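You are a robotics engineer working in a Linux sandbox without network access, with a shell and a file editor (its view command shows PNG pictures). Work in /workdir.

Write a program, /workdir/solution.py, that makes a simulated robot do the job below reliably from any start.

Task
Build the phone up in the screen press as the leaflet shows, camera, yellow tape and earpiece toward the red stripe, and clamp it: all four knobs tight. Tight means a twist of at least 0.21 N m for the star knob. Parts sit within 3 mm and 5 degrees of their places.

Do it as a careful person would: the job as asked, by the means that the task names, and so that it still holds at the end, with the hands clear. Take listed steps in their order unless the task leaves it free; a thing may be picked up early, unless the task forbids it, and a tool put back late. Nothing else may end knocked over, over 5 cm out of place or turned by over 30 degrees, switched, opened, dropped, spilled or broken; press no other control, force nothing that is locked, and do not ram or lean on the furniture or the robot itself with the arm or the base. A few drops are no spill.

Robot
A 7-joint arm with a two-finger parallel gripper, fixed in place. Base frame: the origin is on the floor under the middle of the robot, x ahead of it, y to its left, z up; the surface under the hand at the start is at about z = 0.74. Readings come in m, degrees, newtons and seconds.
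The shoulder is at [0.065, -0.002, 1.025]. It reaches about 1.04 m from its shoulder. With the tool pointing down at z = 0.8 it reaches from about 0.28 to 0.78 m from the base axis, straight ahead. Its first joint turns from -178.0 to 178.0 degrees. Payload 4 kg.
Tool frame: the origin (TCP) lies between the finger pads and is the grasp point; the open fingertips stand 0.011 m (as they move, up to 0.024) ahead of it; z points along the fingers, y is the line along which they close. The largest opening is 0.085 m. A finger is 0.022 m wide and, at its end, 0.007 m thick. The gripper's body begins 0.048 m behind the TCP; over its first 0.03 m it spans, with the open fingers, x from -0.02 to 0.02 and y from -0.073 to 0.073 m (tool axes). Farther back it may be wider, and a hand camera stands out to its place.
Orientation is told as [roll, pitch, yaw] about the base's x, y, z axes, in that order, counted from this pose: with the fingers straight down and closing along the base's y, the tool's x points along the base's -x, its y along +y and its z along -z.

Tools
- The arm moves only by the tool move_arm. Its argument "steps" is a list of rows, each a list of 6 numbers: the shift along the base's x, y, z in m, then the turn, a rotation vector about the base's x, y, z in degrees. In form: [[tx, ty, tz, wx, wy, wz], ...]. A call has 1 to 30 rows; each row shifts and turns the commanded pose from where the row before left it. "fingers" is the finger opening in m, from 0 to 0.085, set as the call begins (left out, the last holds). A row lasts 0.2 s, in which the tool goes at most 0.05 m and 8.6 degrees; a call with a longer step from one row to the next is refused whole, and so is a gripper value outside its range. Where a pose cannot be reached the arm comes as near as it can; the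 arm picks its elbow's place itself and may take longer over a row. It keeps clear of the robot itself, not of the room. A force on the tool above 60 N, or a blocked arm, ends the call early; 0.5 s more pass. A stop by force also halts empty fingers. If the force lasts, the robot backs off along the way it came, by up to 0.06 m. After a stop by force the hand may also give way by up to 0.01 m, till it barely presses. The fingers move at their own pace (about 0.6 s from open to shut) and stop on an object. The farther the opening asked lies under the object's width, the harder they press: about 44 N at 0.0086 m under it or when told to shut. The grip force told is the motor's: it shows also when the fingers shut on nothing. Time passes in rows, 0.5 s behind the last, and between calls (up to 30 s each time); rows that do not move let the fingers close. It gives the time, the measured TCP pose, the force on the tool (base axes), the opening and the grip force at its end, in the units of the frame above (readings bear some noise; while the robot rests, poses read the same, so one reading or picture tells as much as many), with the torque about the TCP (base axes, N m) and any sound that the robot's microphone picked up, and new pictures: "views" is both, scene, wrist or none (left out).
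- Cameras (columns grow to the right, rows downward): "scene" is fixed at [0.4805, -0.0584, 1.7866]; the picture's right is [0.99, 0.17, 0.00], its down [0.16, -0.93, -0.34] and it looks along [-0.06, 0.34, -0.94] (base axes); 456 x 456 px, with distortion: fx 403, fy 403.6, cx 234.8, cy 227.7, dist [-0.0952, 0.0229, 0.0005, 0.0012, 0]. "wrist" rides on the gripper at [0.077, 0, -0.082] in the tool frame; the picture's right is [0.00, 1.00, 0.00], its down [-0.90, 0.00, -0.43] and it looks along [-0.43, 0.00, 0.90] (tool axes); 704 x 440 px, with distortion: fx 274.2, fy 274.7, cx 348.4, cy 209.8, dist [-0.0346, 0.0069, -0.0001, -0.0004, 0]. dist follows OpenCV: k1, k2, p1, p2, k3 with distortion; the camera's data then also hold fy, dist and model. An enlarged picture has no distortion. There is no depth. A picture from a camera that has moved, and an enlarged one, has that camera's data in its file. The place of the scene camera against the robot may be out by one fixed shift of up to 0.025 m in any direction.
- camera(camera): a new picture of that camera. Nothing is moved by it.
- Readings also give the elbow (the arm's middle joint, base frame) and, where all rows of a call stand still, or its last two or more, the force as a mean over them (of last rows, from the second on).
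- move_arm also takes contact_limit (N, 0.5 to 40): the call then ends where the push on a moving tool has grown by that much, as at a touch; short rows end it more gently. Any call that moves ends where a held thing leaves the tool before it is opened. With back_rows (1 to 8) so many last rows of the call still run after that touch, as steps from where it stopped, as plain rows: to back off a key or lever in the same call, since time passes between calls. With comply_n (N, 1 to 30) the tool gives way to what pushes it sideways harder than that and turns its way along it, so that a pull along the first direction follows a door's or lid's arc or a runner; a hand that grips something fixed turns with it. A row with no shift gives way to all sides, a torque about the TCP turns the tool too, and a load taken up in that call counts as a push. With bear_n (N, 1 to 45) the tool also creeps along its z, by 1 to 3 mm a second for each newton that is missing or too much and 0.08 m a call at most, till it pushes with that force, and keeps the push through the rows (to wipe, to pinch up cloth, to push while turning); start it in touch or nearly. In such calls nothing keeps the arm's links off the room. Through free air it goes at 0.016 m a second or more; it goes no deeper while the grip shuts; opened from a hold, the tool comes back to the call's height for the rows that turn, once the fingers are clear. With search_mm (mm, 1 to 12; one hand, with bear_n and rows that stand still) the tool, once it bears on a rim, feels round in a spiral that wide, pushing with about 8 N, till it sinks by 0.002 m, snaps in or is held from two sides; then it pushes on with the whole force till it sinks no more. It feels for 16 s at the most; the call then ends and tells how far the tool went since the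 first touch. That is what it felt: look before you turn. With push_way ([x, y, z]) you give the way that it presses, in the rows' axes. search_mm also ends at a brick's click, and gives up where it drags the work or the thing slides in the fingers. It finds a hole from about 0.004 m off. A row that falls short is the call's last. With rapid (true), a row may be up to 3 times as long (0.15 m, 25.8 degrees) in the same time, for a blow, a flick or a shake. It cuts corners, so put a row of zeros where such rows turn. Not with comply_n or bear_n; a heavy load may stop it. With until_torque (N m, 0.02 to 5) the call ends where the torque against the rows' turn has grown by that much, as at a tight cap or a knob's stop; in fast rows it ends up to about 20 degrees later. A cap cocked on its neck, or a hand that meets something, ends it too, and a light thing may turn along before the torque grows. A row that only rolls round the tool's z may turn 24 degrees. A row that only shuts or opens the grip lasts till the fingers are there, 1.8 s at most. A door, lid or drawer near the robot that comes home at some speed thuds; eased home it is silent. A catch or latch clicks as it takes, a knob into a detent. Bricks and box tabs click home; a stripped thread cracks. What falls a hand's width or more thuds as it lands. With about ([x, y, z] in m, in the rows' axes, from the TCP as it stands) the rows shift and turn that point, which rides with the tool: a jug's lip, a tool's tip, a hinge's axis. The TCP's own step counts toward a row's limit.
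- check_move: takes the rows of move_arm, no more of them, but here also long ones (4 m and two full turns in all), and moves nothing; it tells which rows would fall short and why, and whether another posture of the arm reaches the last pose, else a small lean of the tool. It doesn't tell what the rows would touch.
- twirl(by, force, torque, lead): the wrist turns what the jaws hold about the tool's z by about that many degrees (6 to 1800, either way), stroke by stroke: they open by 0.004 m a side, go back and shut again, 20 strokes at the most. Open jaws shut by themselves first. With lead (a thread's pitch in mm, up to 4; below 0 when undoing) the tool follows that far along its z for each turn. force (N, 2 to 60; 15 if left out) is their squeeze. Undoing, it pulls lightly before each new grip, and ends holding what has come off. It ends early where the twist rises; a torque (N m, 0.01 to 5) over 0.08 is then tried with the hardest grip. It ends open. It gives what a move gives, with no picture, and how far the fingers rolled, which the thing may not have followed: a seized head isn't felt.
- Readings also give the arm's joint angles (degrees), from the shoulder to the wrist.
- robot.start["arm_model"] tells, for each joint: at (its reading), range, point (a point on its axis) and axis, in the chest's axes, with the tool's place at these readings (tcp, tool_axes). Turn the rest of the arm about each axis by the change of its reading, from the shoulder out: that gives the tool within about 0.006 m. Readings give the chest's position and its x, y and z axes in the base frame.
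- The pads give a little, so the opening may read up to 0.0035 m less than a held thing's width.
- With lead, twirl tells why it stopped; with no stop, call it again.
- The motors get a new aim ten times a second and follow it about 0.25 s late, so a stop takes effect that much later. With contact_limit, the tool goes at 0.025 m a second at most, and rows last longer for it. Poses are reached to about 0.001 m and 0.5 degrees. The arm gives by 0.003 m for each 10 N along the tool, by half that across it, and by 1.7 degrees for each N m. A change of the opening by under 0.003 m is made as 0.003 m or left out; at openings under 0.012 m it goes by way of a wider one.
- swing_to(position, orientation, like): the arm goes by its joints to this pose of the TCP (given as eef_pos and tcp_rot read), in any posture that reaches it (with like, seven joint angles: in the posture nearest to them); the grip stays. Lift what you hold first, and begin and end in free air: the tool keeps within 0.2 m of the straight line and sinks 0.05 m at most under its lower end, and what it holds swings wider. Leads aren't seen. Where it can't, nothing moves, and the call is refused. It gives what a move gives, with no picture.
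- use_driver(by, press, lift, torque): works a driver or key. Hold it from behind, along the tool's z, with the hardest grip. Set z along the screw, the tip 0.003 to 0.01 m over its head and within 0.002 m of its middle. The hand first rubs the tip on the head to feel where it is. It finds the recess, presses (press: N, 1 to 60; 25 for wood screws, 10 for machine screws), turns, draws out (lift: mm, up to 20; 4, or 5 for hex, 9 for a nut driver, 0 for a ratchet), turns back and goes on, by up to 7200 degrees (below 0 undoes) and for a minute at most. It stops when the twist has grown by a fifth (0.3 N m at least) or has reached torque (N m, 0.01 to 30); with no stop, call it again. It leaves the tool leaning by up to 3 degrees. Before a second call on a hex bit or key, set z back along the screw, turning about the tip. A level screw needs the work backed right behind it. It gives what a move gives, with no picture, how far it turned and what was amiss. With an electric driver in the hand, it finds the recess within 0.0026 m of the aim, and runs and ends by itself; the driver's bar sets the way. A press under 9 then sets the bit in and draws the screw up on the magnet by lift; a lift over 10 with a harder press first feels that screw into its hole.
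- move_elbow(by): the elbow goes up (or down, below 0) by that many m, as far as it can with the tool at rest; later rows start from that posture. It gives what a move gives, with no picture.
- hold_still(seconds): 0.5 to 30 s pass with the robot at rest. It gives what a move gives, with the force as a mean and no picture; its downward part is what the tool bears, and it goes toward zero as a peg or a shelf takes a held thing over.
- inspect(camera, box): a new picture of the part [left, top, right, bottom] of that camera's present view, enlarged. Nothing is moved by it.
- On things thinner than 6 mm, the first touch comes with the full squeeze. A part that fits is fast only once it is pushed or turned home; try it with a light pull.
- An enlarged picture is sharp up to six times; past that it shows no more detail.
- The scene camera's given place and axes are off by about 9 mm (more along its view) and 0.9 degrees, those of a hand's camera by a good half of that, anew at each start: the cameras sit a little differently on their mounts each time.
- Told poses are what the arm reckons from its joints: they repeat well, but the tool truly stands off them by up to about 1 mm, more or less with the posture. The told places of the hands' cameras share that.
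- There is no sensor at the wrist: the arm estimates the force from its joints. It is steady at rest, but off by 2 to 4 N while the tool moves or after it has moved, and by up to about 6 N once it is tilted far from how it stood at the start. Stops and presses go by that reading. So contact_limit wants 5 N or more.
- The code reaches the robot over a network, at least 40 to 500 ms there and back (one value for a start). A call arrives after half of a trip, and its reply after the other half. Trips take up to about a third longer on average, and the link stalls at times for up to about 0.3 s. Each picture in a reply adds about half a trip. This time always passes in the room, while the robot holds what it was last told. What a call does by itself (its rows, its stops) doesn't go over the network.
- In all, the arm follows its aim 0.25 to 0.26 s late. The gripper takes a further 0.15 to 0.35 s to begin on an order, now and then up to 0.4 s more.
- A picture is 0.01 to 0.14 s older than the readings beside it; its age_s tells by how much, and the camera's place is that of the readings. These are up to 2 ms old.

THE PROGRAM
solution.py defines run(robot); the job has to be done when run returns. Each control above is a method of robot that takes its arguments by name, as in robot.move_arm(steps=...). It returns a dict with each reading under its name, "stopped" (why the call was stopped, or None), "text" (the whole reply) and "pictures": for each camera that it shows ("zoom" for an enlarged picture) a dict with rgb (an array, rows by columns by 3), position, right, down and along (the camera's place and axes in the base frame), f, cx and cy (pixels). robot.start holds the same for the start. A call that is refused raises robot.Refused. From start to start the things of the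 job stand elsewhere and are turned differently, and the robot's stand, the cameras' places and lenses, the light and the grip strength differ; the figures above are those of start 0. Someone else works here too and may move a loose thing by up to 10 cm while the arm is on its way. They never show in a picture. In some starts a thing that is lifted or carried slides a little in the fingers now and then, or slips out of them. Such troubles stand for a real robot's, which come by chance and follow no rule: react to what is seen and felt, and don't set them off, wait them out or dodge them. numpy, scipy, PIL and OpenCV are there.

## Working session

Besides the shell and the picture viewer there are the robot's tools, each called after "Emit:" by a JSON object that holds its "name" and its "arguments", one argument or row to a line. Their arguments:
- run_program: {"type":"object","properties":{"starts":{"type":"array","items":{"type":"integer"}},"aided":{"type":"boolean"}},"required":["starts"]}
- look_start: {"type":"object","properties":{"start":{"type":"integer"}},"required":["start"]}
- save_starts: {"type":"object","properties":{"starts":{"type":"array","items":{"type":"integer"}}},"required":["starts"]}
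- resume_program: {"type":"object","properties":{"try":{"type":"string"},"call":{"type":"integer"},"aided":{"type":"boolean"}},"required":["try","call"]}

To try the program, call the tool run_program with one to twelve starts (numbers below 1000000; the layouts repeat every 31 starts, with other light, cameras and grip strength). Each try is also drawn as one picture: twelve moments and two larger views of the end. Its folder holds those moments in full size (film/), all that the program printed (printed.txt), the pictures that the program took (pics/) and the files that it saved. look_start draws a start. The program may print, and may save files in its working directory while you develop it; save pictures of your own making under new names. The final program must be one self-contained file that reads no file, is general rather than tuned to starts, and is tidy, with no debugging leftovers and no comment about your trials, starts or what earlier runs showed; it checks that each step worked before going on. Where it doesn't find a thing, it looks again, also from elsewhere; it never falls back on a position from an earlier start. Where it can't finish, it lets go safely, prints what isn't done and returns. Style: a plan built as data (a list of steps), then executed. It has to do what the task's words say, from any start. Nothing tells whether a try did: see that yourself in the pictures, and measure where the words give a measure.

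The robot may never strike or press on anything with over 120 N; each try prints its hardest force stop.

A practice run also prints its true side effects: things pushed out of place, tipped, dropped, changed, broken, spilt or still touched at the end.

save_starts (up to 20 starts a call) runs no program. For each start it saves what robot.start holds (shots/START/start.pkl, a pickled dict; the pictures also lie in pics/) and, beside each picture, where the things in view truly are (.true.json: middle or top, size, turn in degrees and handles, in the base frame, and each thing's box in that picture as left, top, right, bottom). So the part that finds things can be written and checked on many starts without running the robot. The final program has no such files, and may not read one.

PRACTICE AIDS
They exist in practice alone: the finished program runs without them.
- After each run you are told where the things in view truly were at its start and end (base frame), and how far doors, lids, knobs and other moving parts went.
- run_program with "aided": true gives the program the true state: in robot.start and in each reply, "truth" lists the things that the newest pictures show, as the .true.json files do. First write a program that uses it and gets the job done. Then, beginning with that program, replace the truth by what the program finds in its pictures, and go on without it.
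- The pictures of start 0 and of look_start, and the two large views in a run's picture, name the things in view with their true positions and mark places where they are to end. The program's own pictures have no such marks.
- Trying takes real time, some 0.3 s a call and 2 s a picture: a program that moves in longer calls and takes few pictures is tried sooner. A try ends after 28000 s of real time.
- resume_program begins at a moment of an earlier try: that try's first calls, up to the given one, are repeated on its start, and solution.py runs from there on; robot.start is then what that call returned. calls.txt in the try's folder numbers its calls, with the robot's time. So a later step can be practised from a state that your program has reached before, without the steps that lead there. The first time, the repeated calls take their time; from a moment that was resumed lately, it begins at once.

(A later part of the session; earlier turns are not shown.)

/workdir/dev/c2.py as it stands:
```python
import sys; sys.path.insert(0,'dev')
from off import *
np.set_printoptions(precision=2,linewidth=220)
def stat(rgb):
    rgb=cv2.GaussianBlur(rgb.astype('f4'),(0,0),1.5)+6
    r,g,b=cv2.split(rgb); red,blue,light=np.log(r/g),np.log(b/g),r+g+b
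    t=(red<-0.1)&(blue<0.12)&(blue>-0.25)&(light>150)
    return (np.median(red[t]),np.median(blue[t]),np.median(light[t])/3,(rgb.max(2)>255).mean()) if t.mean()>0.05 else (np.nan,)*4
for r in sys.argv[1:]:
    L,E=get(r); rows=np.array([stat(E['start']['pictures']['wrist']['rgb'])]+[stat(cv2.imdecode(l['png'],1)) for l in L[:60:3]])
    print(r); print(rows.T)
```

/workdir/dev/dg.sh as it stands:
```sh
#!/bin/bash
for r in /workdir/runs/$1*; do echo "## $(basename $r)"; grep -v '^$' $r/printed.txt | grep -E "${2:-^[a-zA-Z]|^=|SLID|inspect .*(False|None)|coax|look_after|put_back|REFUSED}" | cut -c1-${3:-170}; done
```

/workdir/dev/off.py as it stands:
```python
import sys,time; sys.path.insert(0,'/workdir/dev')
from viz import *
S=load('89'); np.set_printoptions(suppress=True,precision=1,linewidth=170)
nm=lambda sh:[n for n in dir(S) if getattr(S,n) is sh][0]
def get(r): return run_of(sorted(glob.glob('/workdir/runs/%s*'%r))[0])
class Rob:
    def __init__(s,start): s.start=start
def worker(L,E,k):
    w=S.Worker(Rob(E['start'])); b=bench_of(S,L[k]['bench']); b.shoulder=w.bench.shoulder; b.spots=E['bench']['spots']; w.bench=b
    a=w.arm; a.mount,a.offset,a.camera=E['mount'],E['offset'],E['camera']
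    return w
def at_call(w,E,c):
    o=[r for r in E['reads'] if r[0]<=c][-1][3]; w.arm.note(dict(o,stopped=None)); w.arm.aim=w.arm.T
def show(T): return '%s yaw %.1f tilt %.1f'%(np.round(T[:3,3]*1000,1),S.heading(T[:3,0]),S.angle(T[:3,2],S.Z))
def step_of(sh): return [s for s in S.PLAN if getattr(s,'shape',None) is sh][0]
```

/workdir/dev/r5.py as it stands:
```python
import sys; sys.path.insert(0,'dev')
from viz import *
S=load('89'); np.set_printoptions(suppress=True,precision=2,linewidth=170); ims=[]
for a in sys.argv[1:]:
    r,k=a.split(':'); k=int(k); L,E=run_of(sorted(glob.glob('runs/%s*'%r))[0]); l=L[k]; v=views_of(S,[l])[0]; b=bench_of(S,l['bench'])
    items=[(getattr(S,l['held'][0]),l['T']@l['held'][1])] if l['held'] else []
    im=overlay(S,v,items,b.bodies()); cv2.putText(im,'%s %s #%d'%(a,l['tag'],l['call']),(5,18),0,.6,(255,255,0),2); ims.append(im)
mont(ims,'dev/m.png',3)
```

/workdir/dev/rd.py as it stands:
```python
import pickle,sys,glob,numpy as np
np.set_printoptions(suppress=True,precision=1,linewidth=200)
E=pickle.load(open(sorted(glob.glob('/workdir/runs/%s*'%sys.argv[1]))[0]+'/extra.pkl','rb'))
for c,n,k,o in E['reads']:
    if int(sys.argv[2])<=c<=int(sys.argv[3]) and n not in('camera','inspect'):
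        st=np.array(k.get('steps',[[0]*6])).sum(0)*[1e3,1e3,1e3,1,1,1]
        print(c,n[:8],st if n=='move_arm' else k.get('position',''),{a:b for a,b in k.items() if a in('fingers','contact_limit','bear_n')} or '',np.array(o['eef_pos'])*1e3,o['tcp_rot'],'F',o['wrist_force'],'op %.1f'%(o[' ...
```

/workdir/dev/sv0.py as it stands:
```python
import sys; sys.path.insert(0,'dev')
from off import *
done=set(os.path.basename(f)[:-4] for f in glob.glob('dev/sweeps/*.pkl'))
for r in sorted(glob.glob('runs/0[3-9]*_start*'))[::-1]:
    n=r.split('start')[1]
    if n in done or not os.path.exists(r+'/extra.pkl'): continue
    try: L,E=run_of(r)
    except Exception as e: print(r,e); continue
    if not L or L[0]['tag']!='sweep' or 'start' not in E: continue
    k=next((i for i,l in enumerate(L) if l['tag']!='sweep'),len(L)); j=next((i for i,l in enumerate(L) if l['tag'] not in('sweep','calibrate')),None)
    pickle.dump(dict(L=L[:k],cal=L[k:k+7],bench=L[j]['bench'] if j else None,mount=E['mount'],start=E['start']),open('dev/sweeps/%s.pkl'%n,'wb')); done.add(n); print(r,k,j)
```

Emit:
{"name": "run_program", "arguments": {
  "starts": [32,38,70,103,43,99]
}}

```text
start 32: the program ran to its end; ended at 1831 s after 1062 calls; force stops 0; side effects: none; picture: runs/046_start32/film.png
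truly, at the start (base frame, m): gold phone housing middle [0.144, 0.496, 0.76], turned -41.0 degrees; blue logic board middle [0.053, 0.615, 0.758], turned -41.0 degrees; flat phone battery middle [0.125, 0.698, 0.758], turned -41.0 degrees; new phone screen middle [0.203, 0.564, 0.758], turned -41.0 degrees; orange pressure pad middle [0.262, 0.632, 0.76], turned -41.0 degrees; blue corner stop middle [0.433, 0.447, 0.751], turned 15.0 degrees; blue corner stop middle [0.475, 0.027, 0.751], turned -149.0 degrees; blue corner stop middle [0.375, 0.135, 0.746], turned -69.0 degrees; blue corner stop middle [0.628, -0.029, 0.748], turned -41.0 degrees; clamp bar middle [0.518, 0.295, 0.761], turned -45.0 degrees; clamp bar middle [0.557, 0.256, 0.761], turned -45.0 degrees; yellow spacer middle [0.528, 0.161, 0.753], turned 116.0 degrees; yellow spacer middle [0.662, 0.09, 0.753], turned 14.0 degrees; yellow spacer middle [0.668, 0.217, 0.753], turned -93.0 degrees; yellow spacer middle [0.61, 0.17, 0.753], turned 63.0 degrees; star knob middle [0.339, 0.262, 0.75], turned -76.0 degrees
truly, at the end (base frame, m): gold phone housing middle [0.368, 0.396, 0.762], turned -45.0 degrees; new phone screen middle [0.368, 0.396, 0.768], turned -45.0 degrees; orange pressure pad middle [0.368, 0.397, 0.774], turned -45.0 degrees; blue corner stop middle [0.304, 0.419, 0.76], turned 135.0 degrees; blue corner stop middle [0.344, 0.459, 0.76], turned 45.0 degrees; blue corner stop middle [0.431, 0.373, 0.76], turned -46.0 degrees; blue corner stop middle [0.391, 0.333, 0.76], turned -135.0 degrees; clamp bar middle [0.39, 0.375, 0.783], turned -45.0 degrees; clamp bar middle [0.557, 0.256, 0.761], turned -45.0 degrees; yellow spacer middle [0.528, 0.161, 0.753], turned 116.0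 degrees; yellow spacer middle [0.662, 0.09, 0.753], turned 14.0 degrees; yellow spacer middle [0.668, 0.217, 0.753], turned -93.0 degrees; yellow spacer middle [0.61, 0.17, 0.753], turned 63.0 degrees; star knob middle [0.339, 0.262, 0.75], turned -76.0 degrees; star knob middle [0.678, 0.016, 0.75], turned -113.0 degrees; star knob middle [0.648, 0.312, 0.752], turned 164.0 degrees

start 38: the program ran to its end; ended at 3040 s after 1553 calls; force stops 0; side effects: none; picture: runs/046_start38/film.png
truly, at the start (base frame, m): gold phone housing middle [0.254, 0.357, 0.76], turned -46.0 degrees; blue logic board middle [0.173, 0.483, 0.758], turned -46.0 degrees; flat phone battery middle [0.252, 0.56, 0.758], turned -46.0 degrees; new phone screen middle [0.319, 0.419, 0.758], turned -46.0 degrees; orange pressure pad middle [0.383, 0.482, 0.76], turned -46.0 degrees; blue corner stop middle [0.515, -0.011, 0.751], turned -27.0 degrees; blue corner stop middle [0.405, 0.176, 0.751], turned 58.0 degrees; blue corner stop middle [0.843, 0.049, 0.759], turned 104.0 degrees; blue corner stop middle [0.489, 0.162, 0.746], turned 155.0 degrees; clamp bar middle [0.624, 0.189, 0.761], turned -45.0 degrees; clamp bar middle [0.663, 0.15, 0.761], turned -45.0 degrees; yellow spacer middle [0.467, 0.07, 0.75], turned 53.0 degrees; yellow spacer middle [0.755, 0.103, 0.753], turned -35.0 degrees; yellow spacer middle [0.753, -0.164, 0.745], turned -167.0 degrees; yellow spacer middle [0.769, -0.042, 0.749], turned -134.0 degrees; star knob middle [0.796, -0.106, 0.75], turned 129.0 degrees
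truly, at the end (base frame, m): gold phone housing middle [0.474, 0.29, 0.762], turned -45.0 degrees; new phone screen middle [0.472, 0.291, 0.767], turned -45.0 degrees; orange pressure pad middle [0.473, 0.291, 0.774], turned -45.0 degrees; blue corner stop middle [0.45, 0.353, 0.761], turned 44.0 degrees; blue corner stop middle [0.537, 0.267, 0.76], turned -46.0 degrees; blue corner stop middle [0.497, 0.227, 0.76], turned -134.0 degrees; blue corner stop middle [0.41, 0.313, 0.761], turned 135.0 degrees; clamp bar middle [0.451, 0.311, 0.783], turned 135.0 degrees; clamp bar middle [0.496, 0.268, 0.783], turned -45.0 degrees; yellow spacer middle [0.53, 0.301, 0.793], turned 36.0 degrees; yellow spacer middle [0.463, 0.235, 0.793], turned -10.0 degrees; yellow spacer middle [0.484, 0.345, 0.793], turned 167.0 degrees; star knob middle [0.463, 0.234, 0.808], turned 16.0 degrees; star knob middle [0.53, 0.3, 0.808], turned 46.0 degrees; star knob middle [0.484, 0.346, 0.808], turned -121.0 degrees; star knob middle [0.418, 0.279, 0.808], turned -34.0 degrees

start 70: the program ran to its end; ended at 2657 s after 1125 calls; force stops 0; side effects: none; picture: runs/046_start70/film.png
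truly, at the start (base frame, m): gold phone housing middle [0.196, 0.454, 0.76], turned -39.0 degrees; blue logic board middle [0.102, 0.571, 0.758], turned -39.0 degrees; flat phone battery middle [0.171, 0.656, 0.758], turned -39.0 degrees; new phone screen middle [0.253, 0.524, 0.758], turned -39.0 degrees; orange pressure pad middle [0.31, 0.593, 0.76], turned -39.0 degrees; blue corner stop middle [0.668, 0.178, 0.759], turned -59.0 degrees; blue corner stop middle [0.576, -0.054, 0.751], turned 135.0 degrees; blue corner stop middle [0.77, 0.091, 0.751], turned 113.0 degrees; blue corner stop middle [0.628, -0.03, 0.751], turned -156.0 degrees; clamp bar middle [0.553, 0.26, 0.761], turned -45.0 degrees; clamp bar middle [0.593, 0.22, 0.761], turned -45.0 degrees; yellow spacer middle [0.436, 0.535, 0.745], turned 69.0 degrees; yellow spacer middle [0.358, 0.221, 0.745], turned 67.0 degrees; yellow spacer middle [0.583, 0.383, 0.745], turned 99.0 degrees; yellow spacer middle [0.419, 0.132, 0.753], turned 115.0 degrees; star knob middle [0.456, 0.459, 0.75], turned -68.0 degrees
truly, at the end (base frame, m): gold phone housing middle [0.403, 0.36, 0.762], turned -45.0 degrees; new phone screen middle [0.403, 0.361, 0.767], turned -45.0 degrees; orange pressure pad middle [0.404, 0.36, 0.774], turned -45.0 degrees; blue corner stop middle [0.427, 0.297, 0.76], turned -135.0 degrees; blue corner stop middle [0.467, 0.337, 0.76], turned -45.0 degrees; blue corner stop middle [0.38, 0.424, 0.76], turned 45.0 degrees; blue corner stop middle [0.34, 0.384, 0.76], turned 134.0 degrees; clamp bar middle [0.426, 0.337, 0.783], turned 135.0 degrees; clamp bar middle [0.381, 0.383, 0.783], turned -46.0 degrees; yellow spacer middle [0.392, 0.305, 0.793], turned 120.0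 degrees; yellow spacer middle [0.414, 0.416, 0.793], turned 41.0 degrees; yellow spacer middle [0.459, 0.371, 0.793], turned -79.0 degrees; star knob middle [0.459, 0.371, 0.808], turned 142.0 degrees; star knob middle [0.347, 0.35, 0.808], turned -47.0 degrees; star knob middle [0.414, 0.416, 0.808], turned -80.0 degrees; star knob middle [0.393, 0.305, 0.808], turned -70.0 degrees

start 103: the program ran to its end; ended at 2504 s after 1179 calls; force stops 0; side effects: none; picture: runs/046_start103/film.png
truly, at the start (base frame, m): gold phone housing middle [0.156, 0.477, 0.76], turned -35.0 degrees; blue logic board middle [0.052, 0.586, 0.758], turned -35.0 degrees; flat phone battery middle [0.115, 0.676, 0.758], turned -35.0 degrees; new phone screen middle [0.207, 0.551, 0.758], turned -35.0 degrees; orange pressure pad middle [0.259, 0.624, 0.76], turned -35.0 degrees; blue corner stop middle [0.359, 0.159, 0.751], turned 128.0 degrees; blue corner stop middle [0.305, 0.231, 0.751], turned -122.0 degrees; blue corner stop middle [0.438, 0.084, 0.746], turned -101.0 degrees; blue corner stop middle [0.46, 0.192, 0.758], turned -13.0 degrees; clamp bar middle [0.553, 0.26, 0.761], turned -45.0 degrees; clamp bar middle [0.593, 0.221, 0.761], turned -45.0 degrees; yellow spacer middle [0.407, 0.139, 0.753], turned 91.0 degrees; yellow spacer middle [0.677, 0.064, 0.753], turned 57.0 degrees; yellow spacer middle [0.549, -0.001, 0.753], turned -31.0 degrees; yellow spacer middle [0.38, 0.212, 0.745], turned -160.0 degrees; star knob middle [0.695, -0.073, 0.75], turned -65.0 degrees
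truly, at the end (base frame, m): gold phone housing middle [0.403, 0.361, 0.762], turned -45.0 degrees; new phone screen middle [0.403, 0.361, 0.767], turned -45.0 degrees; orange pressure pad middle [0.403, 0.361, 0.774], turned 136.0 degrees; blue corner stop middle [0.466, 0.338, 0.76], turned -45.0 degrees; blue corner stop middle [0.34, 0.384, 0.76], turned 136.0 degrees; blue corner stop middle [0.426, 0.298, 0.76], turned -135.0 degrees; blue corner stop middle [0.38, 0.424, 0.76], turned 45.0 degrees; clamp bar middle [0.426, 0.338, 0.783], turned 135.0 degrees; clamp bar middle [0.381, 0.383, 0.783], turned 135.0 degrees; yellow spacer middle [0.347, 0.35, 0.793], turned -38.0 degrees; yellow spacer middle [0.414, 0.416, 0.793], turned -13.0 degrees; yellow spacer middle [0.392, 0.306, 0.793], turned 123.0 degrees; yellow spacer middle [0.459, 0.371, 0.793], turned -169.0 degrees; star knob middle [0.347, 0.35, 0.808], turned -127.0 degrees; star knob middle [0.414, 0.416, 0.808], turned 31.0 degrees; star knob middle [0.459, 0.371, 0.808], turned 150.0 degrees

start 43: the program ran to its end; ended at 2500 s after 1182 calls; force stops 0; side effects: none; picture: runs/046_start43/film.png
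truly, at the start (base frame, m): gold phone housing middle [0.125, 0.431, 0.76], turned -42.0 degrees; blue logic board middle [0.035, 0.551, 0.758], turned -42.0 degrees; flat phone battery middle [0.109, 0.633, 0.758], turned -42.0 degrees; new phone screen middle [0.185, 0.498, 0.758], turned -42.0 degrees; orange pressure pad middle [0.245, 0.565, 0.76], turned -42.0 degrees; blue corner stop middle [0.264, 0.226, 0.751], turned 26.0 degrees; blue corner stop middle [0.664, 0.015, 0.751], turned -44.0 degrees; blue corner stop middle [0.482, 0.129, 0.759], turned -136.0 degrees; blue corner stop middle [0.329, 0.111, 0.748], turned 46.0 degrees; clamp bar middle [0.482, 0.26, 0.761], turned -45.0 degrees; clamp bar middle [0.522, 0.221, 0.761], turned -45.0 degrees; yellow spacer middle [0.641, 0.081, 0.753], turned -149.0 degrees; yellow spacer middle [0.596, 0.326, 0.745], turned 88.0 degrees; yellow spacer middle [0.705, 0.069, 0.745], turned 59.0 degrees; yellow spacer middle [0.518, 0.12, 0.753], turned 52.0 degrees; star knob middle [0.598, 0.044, 0.758], turned -166.0 degrees
truly, at the end (base frame, m): gold phone housing middle [0.333, 0.36, 0.762], turned -45.0 degrees; new phone screen middle [0.332, 0.361, 0.767], turned -45.0 degrees; orange pressure pad middle [0.332, 0.36, 0.774], turned 134.0 degrees; blue corner stop middle [0.356, 0.297, 0.761], turned -135.0 degrees; blue corner stop middle [0.269, 0.384, 0.76], turned 135.0 degrees; blue corner stop middle [0.396, 0.337, 0.76], turned -45.0 degrees; blue corner stop middle [0.309, 0.424, 0.76], turned 45.0 degrees; clamp bar middle [0.355, 0.338, 0.783], turned -45.0 degrees; clamp bar middle [0.31, 0.383, 0.783], turned -45.0 degrees; yellow spacer middle [0.322, 0.305, 0.793], turned -25.0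 degrees; yellow spacer middle [0.389, 0.371, 0.793], turned 106.0 degrees; yellow spacer middle [0.343, 0.416, 0.793], turned -120.0 degrees; yellow spacer middle [0.276, 0.35, 0.793], turned -7.0 degrees; star knob middle [0.276, 0.35, 0.808], turned -168.0 degrees; star knob middle [0.322, 0.305, 0.808], turned 29.0 degrees; star knob middle [0.388, 0.371, 0.808], turned 148.0 degrees

start 99: the program ran to its end; ended at 2600 s after 1119 calls; force stops 0; side effects: none; picture: runs/046_start99/film.png
truly, at the start (base frame, m): gold phone housing middle [0.179, 0.429, 0.76], turned -45.0 degrees; blue logic board middle [0.096, 0.553, 0.758], turned -45.0 degrees; flat phone battery middle [0.174, 0.631, 0.758], turned -45.0 degrees; new phone screen middle [0.243, 0.492, 0.758], turned -45.0 degrees; orange pressure pad middle [0.306, 0.556, 0.76], turned -45.0 degrees; blue corner stop middle [0.76, 0.176, 0.759], turned 96.0 degrees; blue corner stop middle [0.631, -0.1, 0.751], turned 56.0 degrees; blue corner stop middle [0.613, 0.145, 0.759], turned -138.0 degrees; blue corner stop middle [0.713, 0.008, 0.751], turned 30.0 degrees; clamp bar middle [0.553, 0.26, 0.761], turned -45.0 degrees; clamp bar middle [0.593, 0.22, 0.761], turned -45.0 degrees; yellow spacer middle [0.443, 0.478, 0.745], turned 149.0 degrees; yellow spacer middle [0.656, 0.159, 0.753], turned -16.0 degrees; yellow spacer middle [0.292, 0.334, 0.745], turned -175.0 degrees; yellow spacer middle [0.486, 0.414, 0.745], turned 34.0 degrees; star knob middle [0.536, 0.372, 0.75], turned 11.0 degrees
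truly, at the end (base frame, m): gold phone housing middle [0.403, 0.36, 0.762], turned -45.0 degrees; new phone screen middle [0.404, 0.36, 0.767], turned -45.0 degrees; orange pressure pad middle [0.404, 0.361, 0.774], turned -45.0 degrees; blue corner stop middle [0.427, 0.297, 0.76], turned -136.0 degrees; blue corner stop middle [0.38, 0.424, 0.76], turned 45.0 degrees; blue corner stop middle [0.466, 0.337, 0.76], turned -45.0 degrees; blue corner stop middle [0.34, 0.384, 0.76], turned 135.0 degrees; clamp bar middle [0.426, 0.339, 0.783], turned 135.0 degrees; clamp bar middle [0.381, 0.383, 0.783], turned -45.0 degrees; yellow spacer middle [0.46, 0.372, 0.793], turned -126.0 degrees; yellow spacer middle [0.392, 0.305, 0.793], turned -18.0 degrees; yellow spacer middle [0.414, 0.416, 0.793], turned -159.0 degrees; yellow spacer middle [0.348, 0.35, 0.793], turned 14.0 degrees; star knob middle [0.459, 0.371, 0.808], turned 87.0 degrees; star knob middle [0.393, 0.305, 0.808], turned -37.0 degrees; star knob middle [0.414, 0.416, 0.808], turned 91.0 degrees
```

```bash
cd /workdir && dev/dg.sh 046 '^[a-zA-Z]{2}[^n]|^t |^done: clamp$|not done|inspect .*(False|None)|coax|dislodge|put_back|left the tool|Error' | cut -c1-150 | head -80
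```

```text
## 046_start103
done: clamp
t 2504.0 real 1174.197211265564 cpu 119.180142978
## 046_start32
   #393 move_arm {} -> stopped in row 1: the held thing left the tool; the commanded pose is now the measured one [792.7  65.4 774.6] F [0.2, 0.1, 0.9
corner stops: the part slipped out of the fingers; trying again
corner stops: the part is not in the fingers; trying again
corner stops: the part is not in the fingers; trying again
corner stops: the part is not in the fingers; trying again
stopped: the part is nowhere in sight
not done: clamp bars, spacers, star knobs, clamp
t 1831.3 real 931.5763232707977 cpu 224.791591298
## 046_start38
 inspect #126 p37 None
corner stops: the part does not sit in its seat; trying again
corner stops: the part does not sit in the fingers as it should; trying again
 put_back #237 p66 
   #561 swing_to {} -> the held thing left the tool; the commanded pose is now the measured one [381.  368.5 833.1] F [-0.6, -0.1, 0.6] M [-0.12, 0.04
housing: the part slipped out of the fingers; trying again
done: clamp
t 3040.3 real 1449.4431309700012 cpu 162.140687926
## 046_start43
corner stops: the part is not where it was; trying again
done: clamp
t 2500.3 real 1135.5061542987823 cpu 107.251953941
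## 046_start70
done: clamp
t 2657.0 real 1216.7934393882751 cpu 121.090631352
## 046_start99
star knobs: the part is not where it was; trying again
done: clamp
t 2599.5 real 1147.8077087402344 cpu 99.126278929
```

View /workdir/runs/046_start32/film.png

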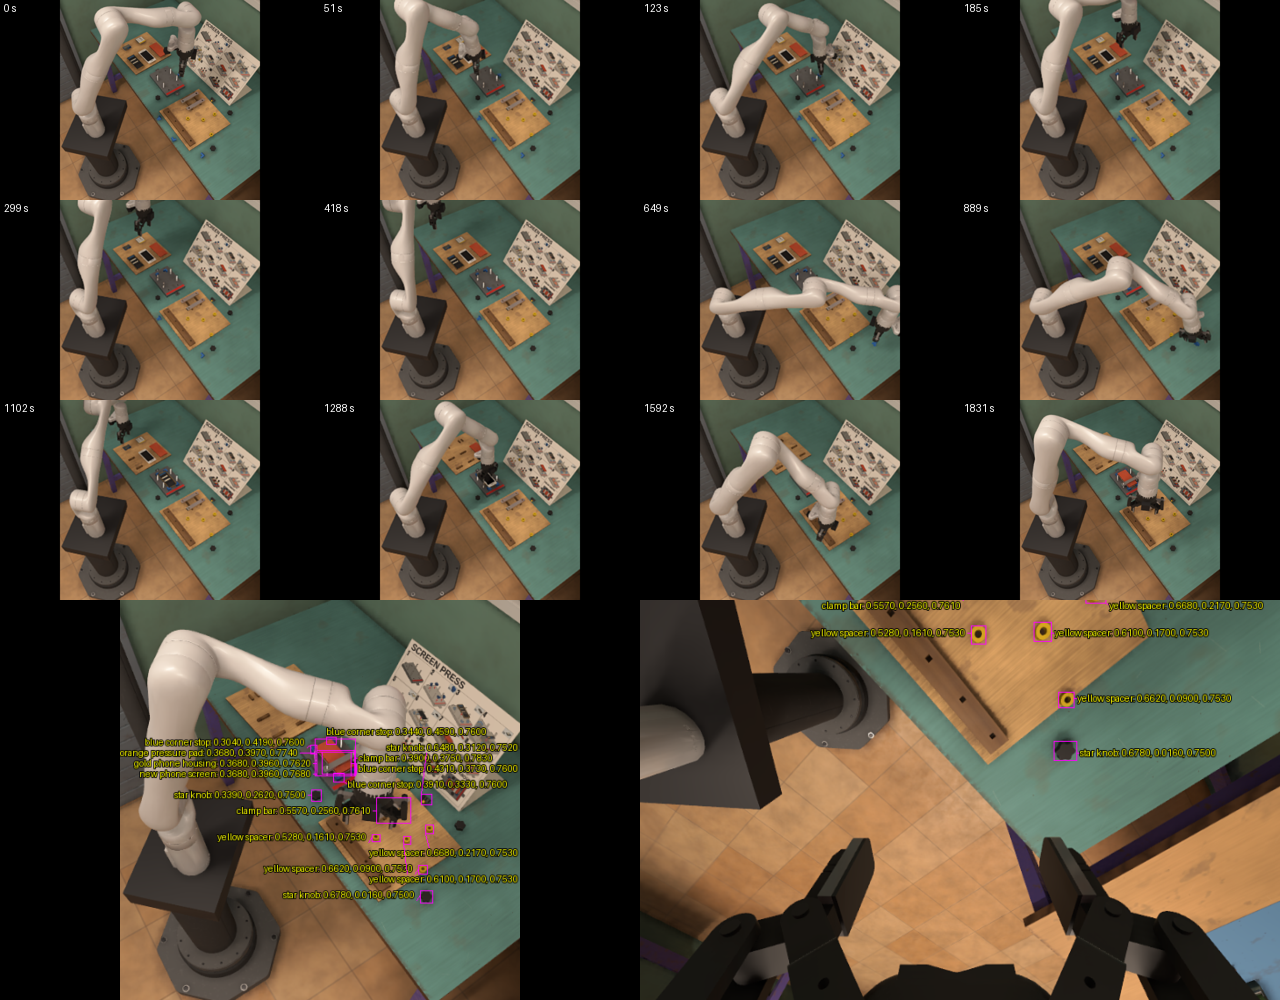

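```bash
cd /workdir && grep -v '^$' runs/046_start32/printed.txt | cut -c1-170 | grep -vE 'settle|sight|regard|lower' | awk 'NR<75 || /BAR|pressure pad|sweep/' | head -120; python3 dev/c2.py 046_start32
```

```text
 calibrate #39 p12 [368.3 396.6 758.3] yaw -45.5 tilt 0.0
done: survey
 examine_small #47 p15 STOP True [436.8 453.5 749.8] yaw -164.7 tilt 0.0
 choose #47 p15 w21+12 5>5 seat
 pick #60 p17 op 20.8 grip 27
 let_go #78 [-66.2 -32.4   0.4] yaw 0.0 tilt 1.5 F [ 1.4 -0.9  6.2]
 measure #91 p26 0.78 high -0.0 [-0.26 -0.22 -0.15] [-0.2  0.8 -0.3]
 inspect #91 p26 True
 examine_small #116 p35 STOP True [474.3  20.9 749.8] yaw 30.6 tilt 0.0
 choose #116 p35 w21+12 0>0 seat
 pick #129 p37 op 21.3 grip 28
 let_go #148 [-65.3  33.3   0.6] yaw -90.5 tilt 0.1 F [ 0.2 -0.2  6. ]
 measure #161 p46 0.79 high 0.2 [-0.01  0.29  0.1 ] [0.1 0.7 0. ]
 inspect #161 p46 True
 examine_small #189 p56 STOP True [636.2 -28.6 749.1] yaw 138.1 tilt 35.4
 choose #189 p56 w21+12 30>5 seat
 pick #203 p58 op 21.3 grip 32
 let_go #221 [ 65.9 -31.9  -0.3] yaw 90.2 tilt 0.1 F [-0.4 -1.9  3.5]
 measure #234 p67 0.84 high 0.3 [0.11 0.32 0.04] [ 1.   0.1 -0.3]
 inspect #234 p67 True
 examine_small #313 p94 STOP True [381.9 134.3 749.3] yaw 110.8 tilt 42.7
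 choose #313 p94 w30+12 18>28 down [753.4  59.5 753.6] yaw -34.3 tilt 26.7
 pick #327 p96 op 29.5 grip 33
 let_go #334 [511.1  38.6  -4.6] yaw 11.3 tilt 26.5 F [ 1.  -1.  -0.5]
 examine_small #347 p100 STOP True [762.1  64.6 749.3] yaw -61.9 tilt 42.7
 choose #347 p100 w30+12 2>42 down [773.4  59.6 753.3] yaw -34.5 tilt 26.7
 pick #360 p102 op 29.5 grip 32
   REFUSED swing_to it found no way there; nothing moved
 let_go #369 [524.1  53.3  -5.4] yaw 11.1 tilt 26.7 F [ 0.5  0.2 -1.6]
 examine_small #383 p106 STOP True [781.6  66.  749.3] yaw -63.1 tilt 42.7
 choose #383 p106 w30+12 2>44 down [774.1  62.9 757.3] yaw -60.2 tilt 47.7
   #393 move_arm {} -> stopped in row 1: the held thing left the tool; the commanded pose is now the measured one [792.7  65.4 774.6] F [0.2, 0.1, 0.9] M [0.17, -0.07, 0.
 look_after #398 p108 
corner stops: the part slipped out of the fingers; trying again
 examine_small #405 p111 STOP True [786.1  67.8 753.1] yaw -96.9 tilt 90.0
 choose #405 p111 w30+12 5>49 down [777.7  54.5 750.3] yaw 12.2 tilt 46.1
 let_go #415 [527.1  67.4  -5.3] yaw -51.4 tilt 90.0 F [ 0.4 -0.9  5.1]
 look_after #423 p113 
corner stops: the part is not in the fingers; trying again
 examine_small #431 p116 STOP True [787.9  70.9 753.1] yaw -98.7 tilt 90.0
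 choose #431 p116 w30+12 5>49 down [777.9  74.4 750.3] yaw 13.8 tilt 46.1
 let_go #441 [526.2  71.2  -5.3] yaw -53.2 tilt 90.0 F [0.6 0.  5.4]
 look_after #449 p118 
corner stops: the part is not in the fingers; trying again
 examine_small #457 p121 STOP True [788.7  66.7 753.1] yaw -97.5 tilt 90.0
 choose #457 p121 w30+12 5>49 down [777.7  54.5 750.3] yaw 12.2 tilt 46.1
 let_go #467 [529.9  68.8  -5.3] yaw -52.2 tilt 90.0 F [ 0.8 -1.2  4.8]
 look_after #475 p123 
corner stops: the part is not in the fingers; trying again
 examine_small #483 p126 STOP True [790.2  64.6 753.1] yaw -96.2 tilt 90.0
 choose #483 p126 w23+12 40>45 down [774.7  56.  756.6] yaw -6.8 tilt 49.8
 pick #498 p128 op 22.7 grip 32
   REFUSED swing_to it found no way there; nothing moved
 let_go #506 [527.1  51.7  -2.4] yaw 38.6 tilt 49.7 F [ 1.5 -1.3 -2.5]
 examine_small #516 p130 STOP False [779.8  60.5 755. ] yaw 0.0 tilt 0.0
 examine_small #523 p133 STOP True [797.   61.3 753.1] yaw -19.7 tilt 90.0
 choose #523 p133 w23+12 45>36 down [782.9  54.4 754.4] yaw 73.4 tilt 53.9
 pick #538 p135 op 22.7 grip 32
 let_go #545 [534.7  56.3  -4.6] yaw 118.8 tilt 53.8 F [ 1.  -1.8 -1.7]
 examine_small #560 p139 STOP True [776.8  53.5 749.3] yaw 55.3 tilt 42.7
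 choose #560 p139 w30+12 23>20 seat
 pick #575 p141 op 29.3 grip 32
 let_go #593 [66.  33.3  0.6] yaw 180.0 tilt 0.3 F [-0.1 -2.   4. ]
 measure #605 p150 0.79 high 0.2 [-0.06 -0.12  0.02] [ 0.2  1.  -1.8]
 inspect #605 p150 True
done: corner stops
 examine_flat #612 p153 HOUSING True [144.3 496.5 756.3] yaw -41.7 tilt 0.0 0.80
 choose #612 p153 w58+12 0>0 seat
 pick #625 p155 op 58.0 grip 32
 let_go #643 [0.1 1.1 5.5] yaw 0.3 tilt 0.1 F [-0.1  0.  -0.4]
 measure #656 p165 0.86 high 0.3 [0.   0.48 0.02] [0.  0.2 0. ]
 inspect #656 p165 True
done: housing
 examine_flat #663 p168 BOARD True [ 53.7 616.1 756.3] yaw -41.8 tilt 0.0 0.91
done: pressure pad
 examine_flat #855 p229 BAR True [517.8 296.4 756. ] yaw -45.6 tilt 2.1 0.39
 examine_flat #926 p249 BAR False [604.  319.9 756.3] yaw -101.0 tilt 0.0 0.12
 examine_flat #969 p264 BAR False [524.   33.9 756.3] yaw -127.5 tilt 0.0 0.43
 examine_flat #1018 p281 BAR False [338.  313.9 756.3] yaw -180.0 tilt 0.0 0.10
 examine_flat #1061 p296 BAR False [524.   33.9 756.3] yaw -127.5 tilt 0.0 0.20
046_start32
[[ -0.25  -0.21  -0.28  -0.22  -0.22  -0.22  -0.24  -0.18  -0.23    nan  -0.24  -0.21  -0.23  -0.25  -0.19  -0.19  -0.23  -0.27  -0.25  -0.23  -0.22]
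 [ -0.14  -0.14  -0.15  -0.14  -0.14  -0.14  -0.14  -0.13  -0.14    nan  -0.14  -0.14  -0.14  -0.14  -0.14  -0.16  -0.14  -0.15  -0.14  -0.15  -0.14]
 [197.92 218.11 180.17 191.3  196.59 212.77 182.13 219.31 189.14    nan 212.91 216.29 216.55 179.6  203.26 117.73 186.21 187.34 214.74 213.26 184.36]
 [  0.46   0.51   0.22   0.3    0.24   0.44   0.03   0.18   0.2     nan   0.47   0.49   0.56   0.17   0.27   0.22   0.31   0.29   0.45   0.45   0.  ]]
```

```bash
cd /workdir && python3 dev/sv0.py && python3 dev/sv.py - 32 | cut -c1-900 && cp dev/m.png dev/m1.png && python3 dev/r5.py 046_start32:1 046_start32:2 046_start32:8 046_start32:227 046_start32:228 046_start32:229 046_start32:153 046_start32:167 046_start32:165
```

```text
runs/046_start99 7 14
runs/046_start70 8 15
runs/046_start43 7 14
runs/046_start32 6 13
runs/046_start103 7 14
32 - ["fixtures ['PRESS', 'LEAFLET']", 'miss BOARD [0.053, 0.615]', 'miss PAD [0.262, 0.632]', 'miss STOP [0.475, 0.027]', 'miss STOP [0.375, 0.135]', 'miss STOP [0.628, -0.029]', 'miss BAR [0.557, 0.256]', 'miss SPACER [0.528, 0.161]', 'miss SPACER [0.668, 0.217]', 'miss SPACER [0.61, 0.17]', 'short PAD 1', 'short STOP 3', 'short SPACER 1']
```

View /workdir/dev/m.png

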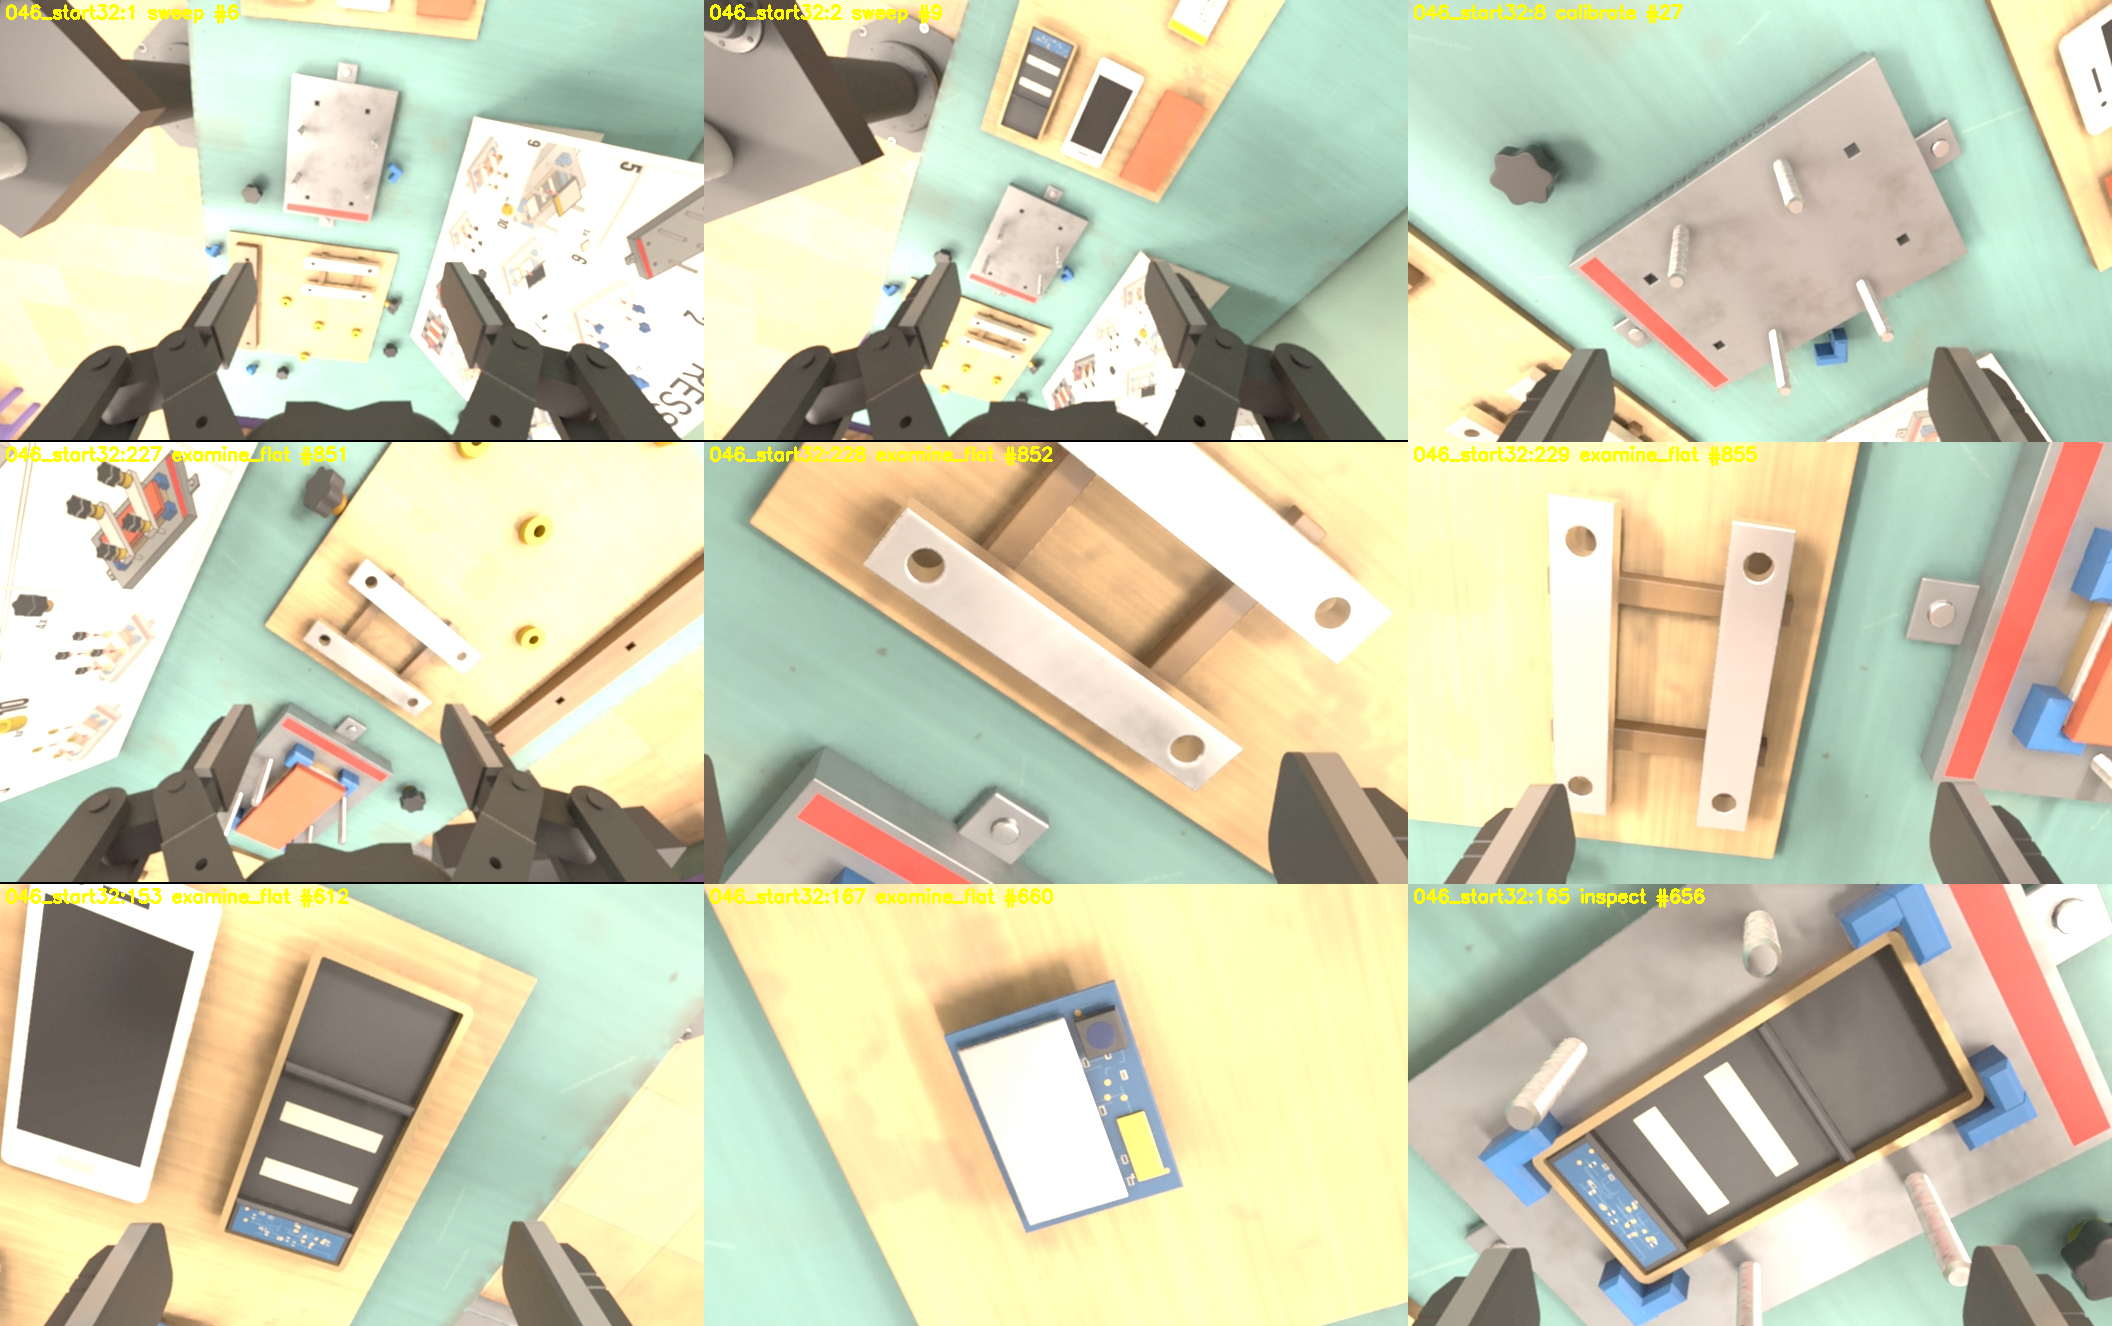

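View /workdir/dev/m1.png

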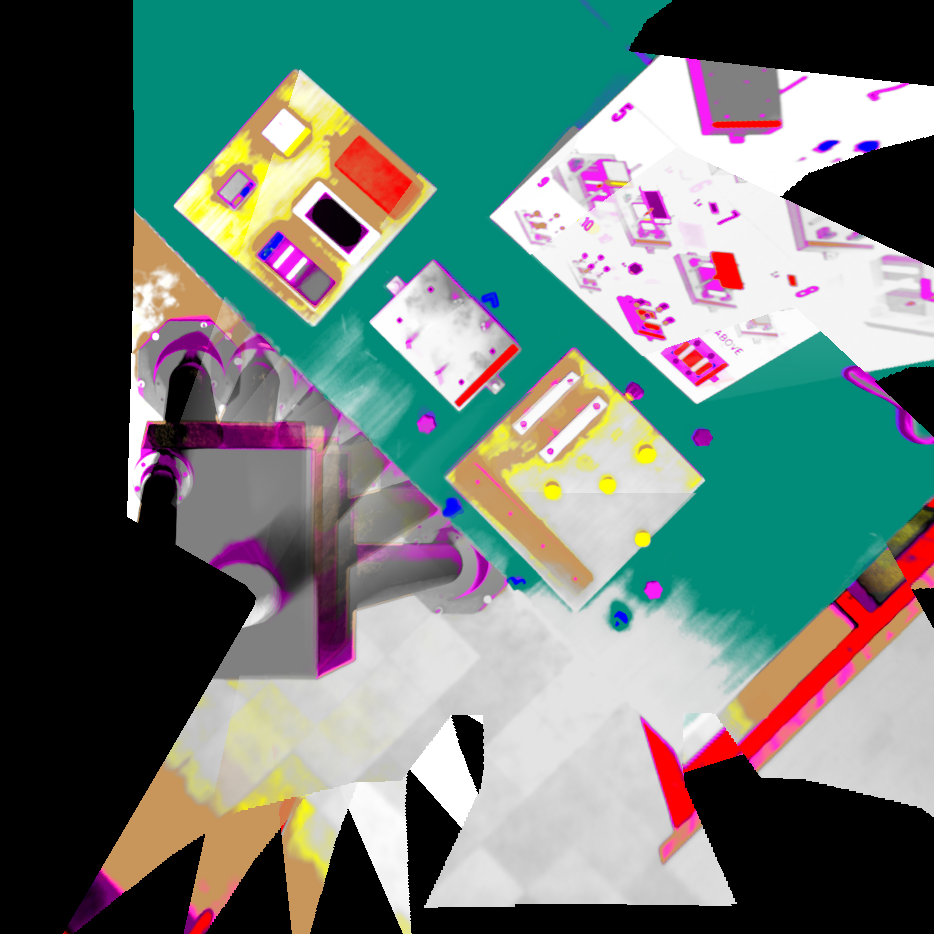

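```bash
cd /workdir && python3 dev/rd.py 046_start32 384 416 | cut -c1-190; python3 dev/r5.py 046_start32:106 046_start32:107 046_start32:110 046_start32:111 046_start32:112 046_start32:116
```

```text
384 move_arm [0. 0. 0. 0. 0. 0.] {'fingers': 0.0417} [758.9  66.5 814.6] [-19.6, -3.3, 85.4] F [0.5, -0.3, -1.2] op 42.5 [  7  53   3  71  -3  36 -99] 
385 move_arm [0. 0. 0. 0. 0. 0.]  [758.9  66.5 814.6] [-19.6, -3.3, 85.4] F [0.5, -0.5, -0.9] op 42.5 [  7  53   3  71  -3  36 -99] 
386 swing_to [0.7753534818010624, 0.06296925708444541, 0.8391917147042801]  [775.6  63.  838.5] [0.2, -2.3, -9.7] F [1.6, 0.2, -0.3] op 42.0 [  4  69  -3  26   3  82 164] 
387 swing_to [0.7902953164224171, 0.06428894574018423, 0.8091917147042801]  [790.   64.5 809.5] [0.2, -2.3, -9.8] F [1.2, -0.4, -1.0] op 42.0 [  5  75  -3  18   3  85 165] 
388 hold_sti   [790.   64.4 809.2] [0.2, -2.4, -9.8] F [0.9, -0.3, -1.3] op 42.0 [  5  75  -3  18   3  85 165] 
390 move_arm [  1.4   0.5 -25.   -0.   -0.    0.2] {'contact_limit': 10} [791.9  65.  783.8] [0.2, -2.3, -9.3] F [0.2, 0.1, 0.2] op 42.0 [  5  77  -3  18   3  82 165] 
391 move_arm [  0.4  -0.1 -10.    0.    0.    0. ] {'contact_limit': 8} [792.3  64.9 774.3] [0.2, -2.3, -9.3] F [1.2, -0.1, -0.2] op 42.0 [  5  77  -3  19   3  82 165] 
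392 move_arm [0. 0. 0. 0. 0. 0.] {'fingers': 0.0207} [794.4  64.3 779.8] [0.0, -3.0, -9.4] F [1.0, -0.9, 5.3] op 22.5 [  5  76  -3  20   4  81 165] 
393 move_arm [0. 0. 0. 0. 0. 0.]  [792.7  65.4 774.6] [0.2, -2.5, -9.4] F [0.2, 0.1, 0.9] op 20.8 [  5  77  -3  19   3  81 165] stopped in row 1: the held thing left the tool; th
394 swing_to [0.7494948921385335, 0.07541985691001893, 0.9048641978315909]  [749.1  75.5 905.6] [-0.1, -0.3, -14.7] F [0.8, -0.2, -2.3] op 20.5 [  6  64  -3  25   3  91 158] 
395 move_arm [0. 0. 0. 0. 0. 0.] {'fingers': 0.085} [749.5  75.6 904.4] [-0.1, -0.1, -14.7] F [0.0, -0.1, 0.2] op 85.3 [  6  64  -3  25   3  91 158] 
396 move_arm [0. 0. 0. 0. 0. 0.]  [749.5  75.6 904.5] [-0.1, -0.1, -14.7] F [0.1, -0.1, 0.4] op 85.3 [  6  64  -3  25   3  91 158] 
397 hold_sti   [749.5  75.6 904.4] [-0.1, -0.1, -14.7] F [-0.3, 0.0, 0.3] op 85.3 [  6  64  -3  25   3  91 158] 
399 swing_to [0.7665648344017227, 0.05555527702458949, 0.8079352384367081]  [766.7  56.2 808.2] [19.7, -3.4, -75.5] F [0.6, 0.3, -1.3] op 85.3 [  4  54   0  69  -1  37 101] 
400 hold_sti   [766.7  56.1 807.9] [19.7, -3.4, -75.4] F [0.6, 0.1, -1.4] op 85.3 [  4  54   0  69  -1  37 101] 
403 swing_to [0.7593486423801735, 0.06861830646084006, 0.8057469282250082]  [759.6  68.7 805.6] [-13.2, 15.0, 143.4] F [-0.1, 0.1, -0.6] op 85.3 [  6  54   1  71  -1  36 -40] 
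404 hold_sti   [759.6  68.8 805.6] [-13.2, 15.0, 143.4] F [0.2, 0.2, -0.7] op 85.3 [  6  54   1  71  -1  36 -40] 
406 move_arm [0. 0. 0. 0. 0. 0.] {'fingers': 0.0417} [759.6  68.7 805.6] [-13.2, 15.0, 143.4] F [0.0, 0.1, -0.7] op 41.5 [  6  54   1  71  -1  36 -40] 
407 move_arm [0. 0. 0. 0. 0. 0.]  [759.6  68.7 805.6] [-13.2, 15.0, 143.4] F [-0.2, 0.2, -0.7] op 41.5 [  6  54   1  71  -1  36 -40] 
408 swing_to [0.7596, 0.0687, 0.8356]  [759.6  69.  835.8] [-13.2, 15.1, 143.4] F [0.6, -0.2, -1.4] op 41.5 [  6  51   1  70  -1  39 -40] 
409 swing_to [0.7896159101545159, 0.06718532013678691, 0.8034645709716469]  [789.5  67.2 802.9] [-0.2, 4.8, 173.1] F [-0.2, 1.3, 0.6] op 41.5 [  5  71  -1  29   2  76 -13] 
410 hold_sti   [789.6  67.3 803.3] [-0.2, 4.8, 173.1] F [0.0, 1.0, 0.7] op 41.5 [  5  71  -1  29   2  76 -13] 
412 move_arm [  1.7  -0.9 -24.9   0.   -0.   -0.2] {'contact_limit': 10} [791.3  66.2 778.1] [-0.2, 4.8, 173.1] F [1.6, -0.2, 0.1] op 41.5 [  5  72  -1  29   2  73 -13] 
413 move_arm [  0.9  -0.1 -10.    0.    0.   -0. ] {'contact_limit': 8} [792.1  66.5 768. ] [-0.2, 4.8, 173.1] F [0.5, -0.4, -0.3] op 41.5 [  5  73  -1  29   2  73 -13] 
414 move_arm [0. 0. 0. 0. 0. 0.] {'fingers': 0.0207} [793.8  66.3 774. ] [-0.1, 5.4, 173.0] F [0.1, -1.2, 5.1] op 24.0 [  5  73   0  30   2  72 -13] 
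415 move_arm [0. 0. 0. 0. 0. 0.]  [793.9  66.4 774. ] [-0.1, 5.4, 173.0] F [0.4, -0.9, 5.1] op 24.0 [  5  73   0  30   2  72 -13] 
416 move_arm [0. 0. 0. 0. 0. 0.] {'fingers': 0.0357} [793.8  65.9 775.2] [0.0, 5.4, 173.0] F [0.9, -0.5, -1.2] op 36.0 [  6  73   0  30   2  72 -13] 
```

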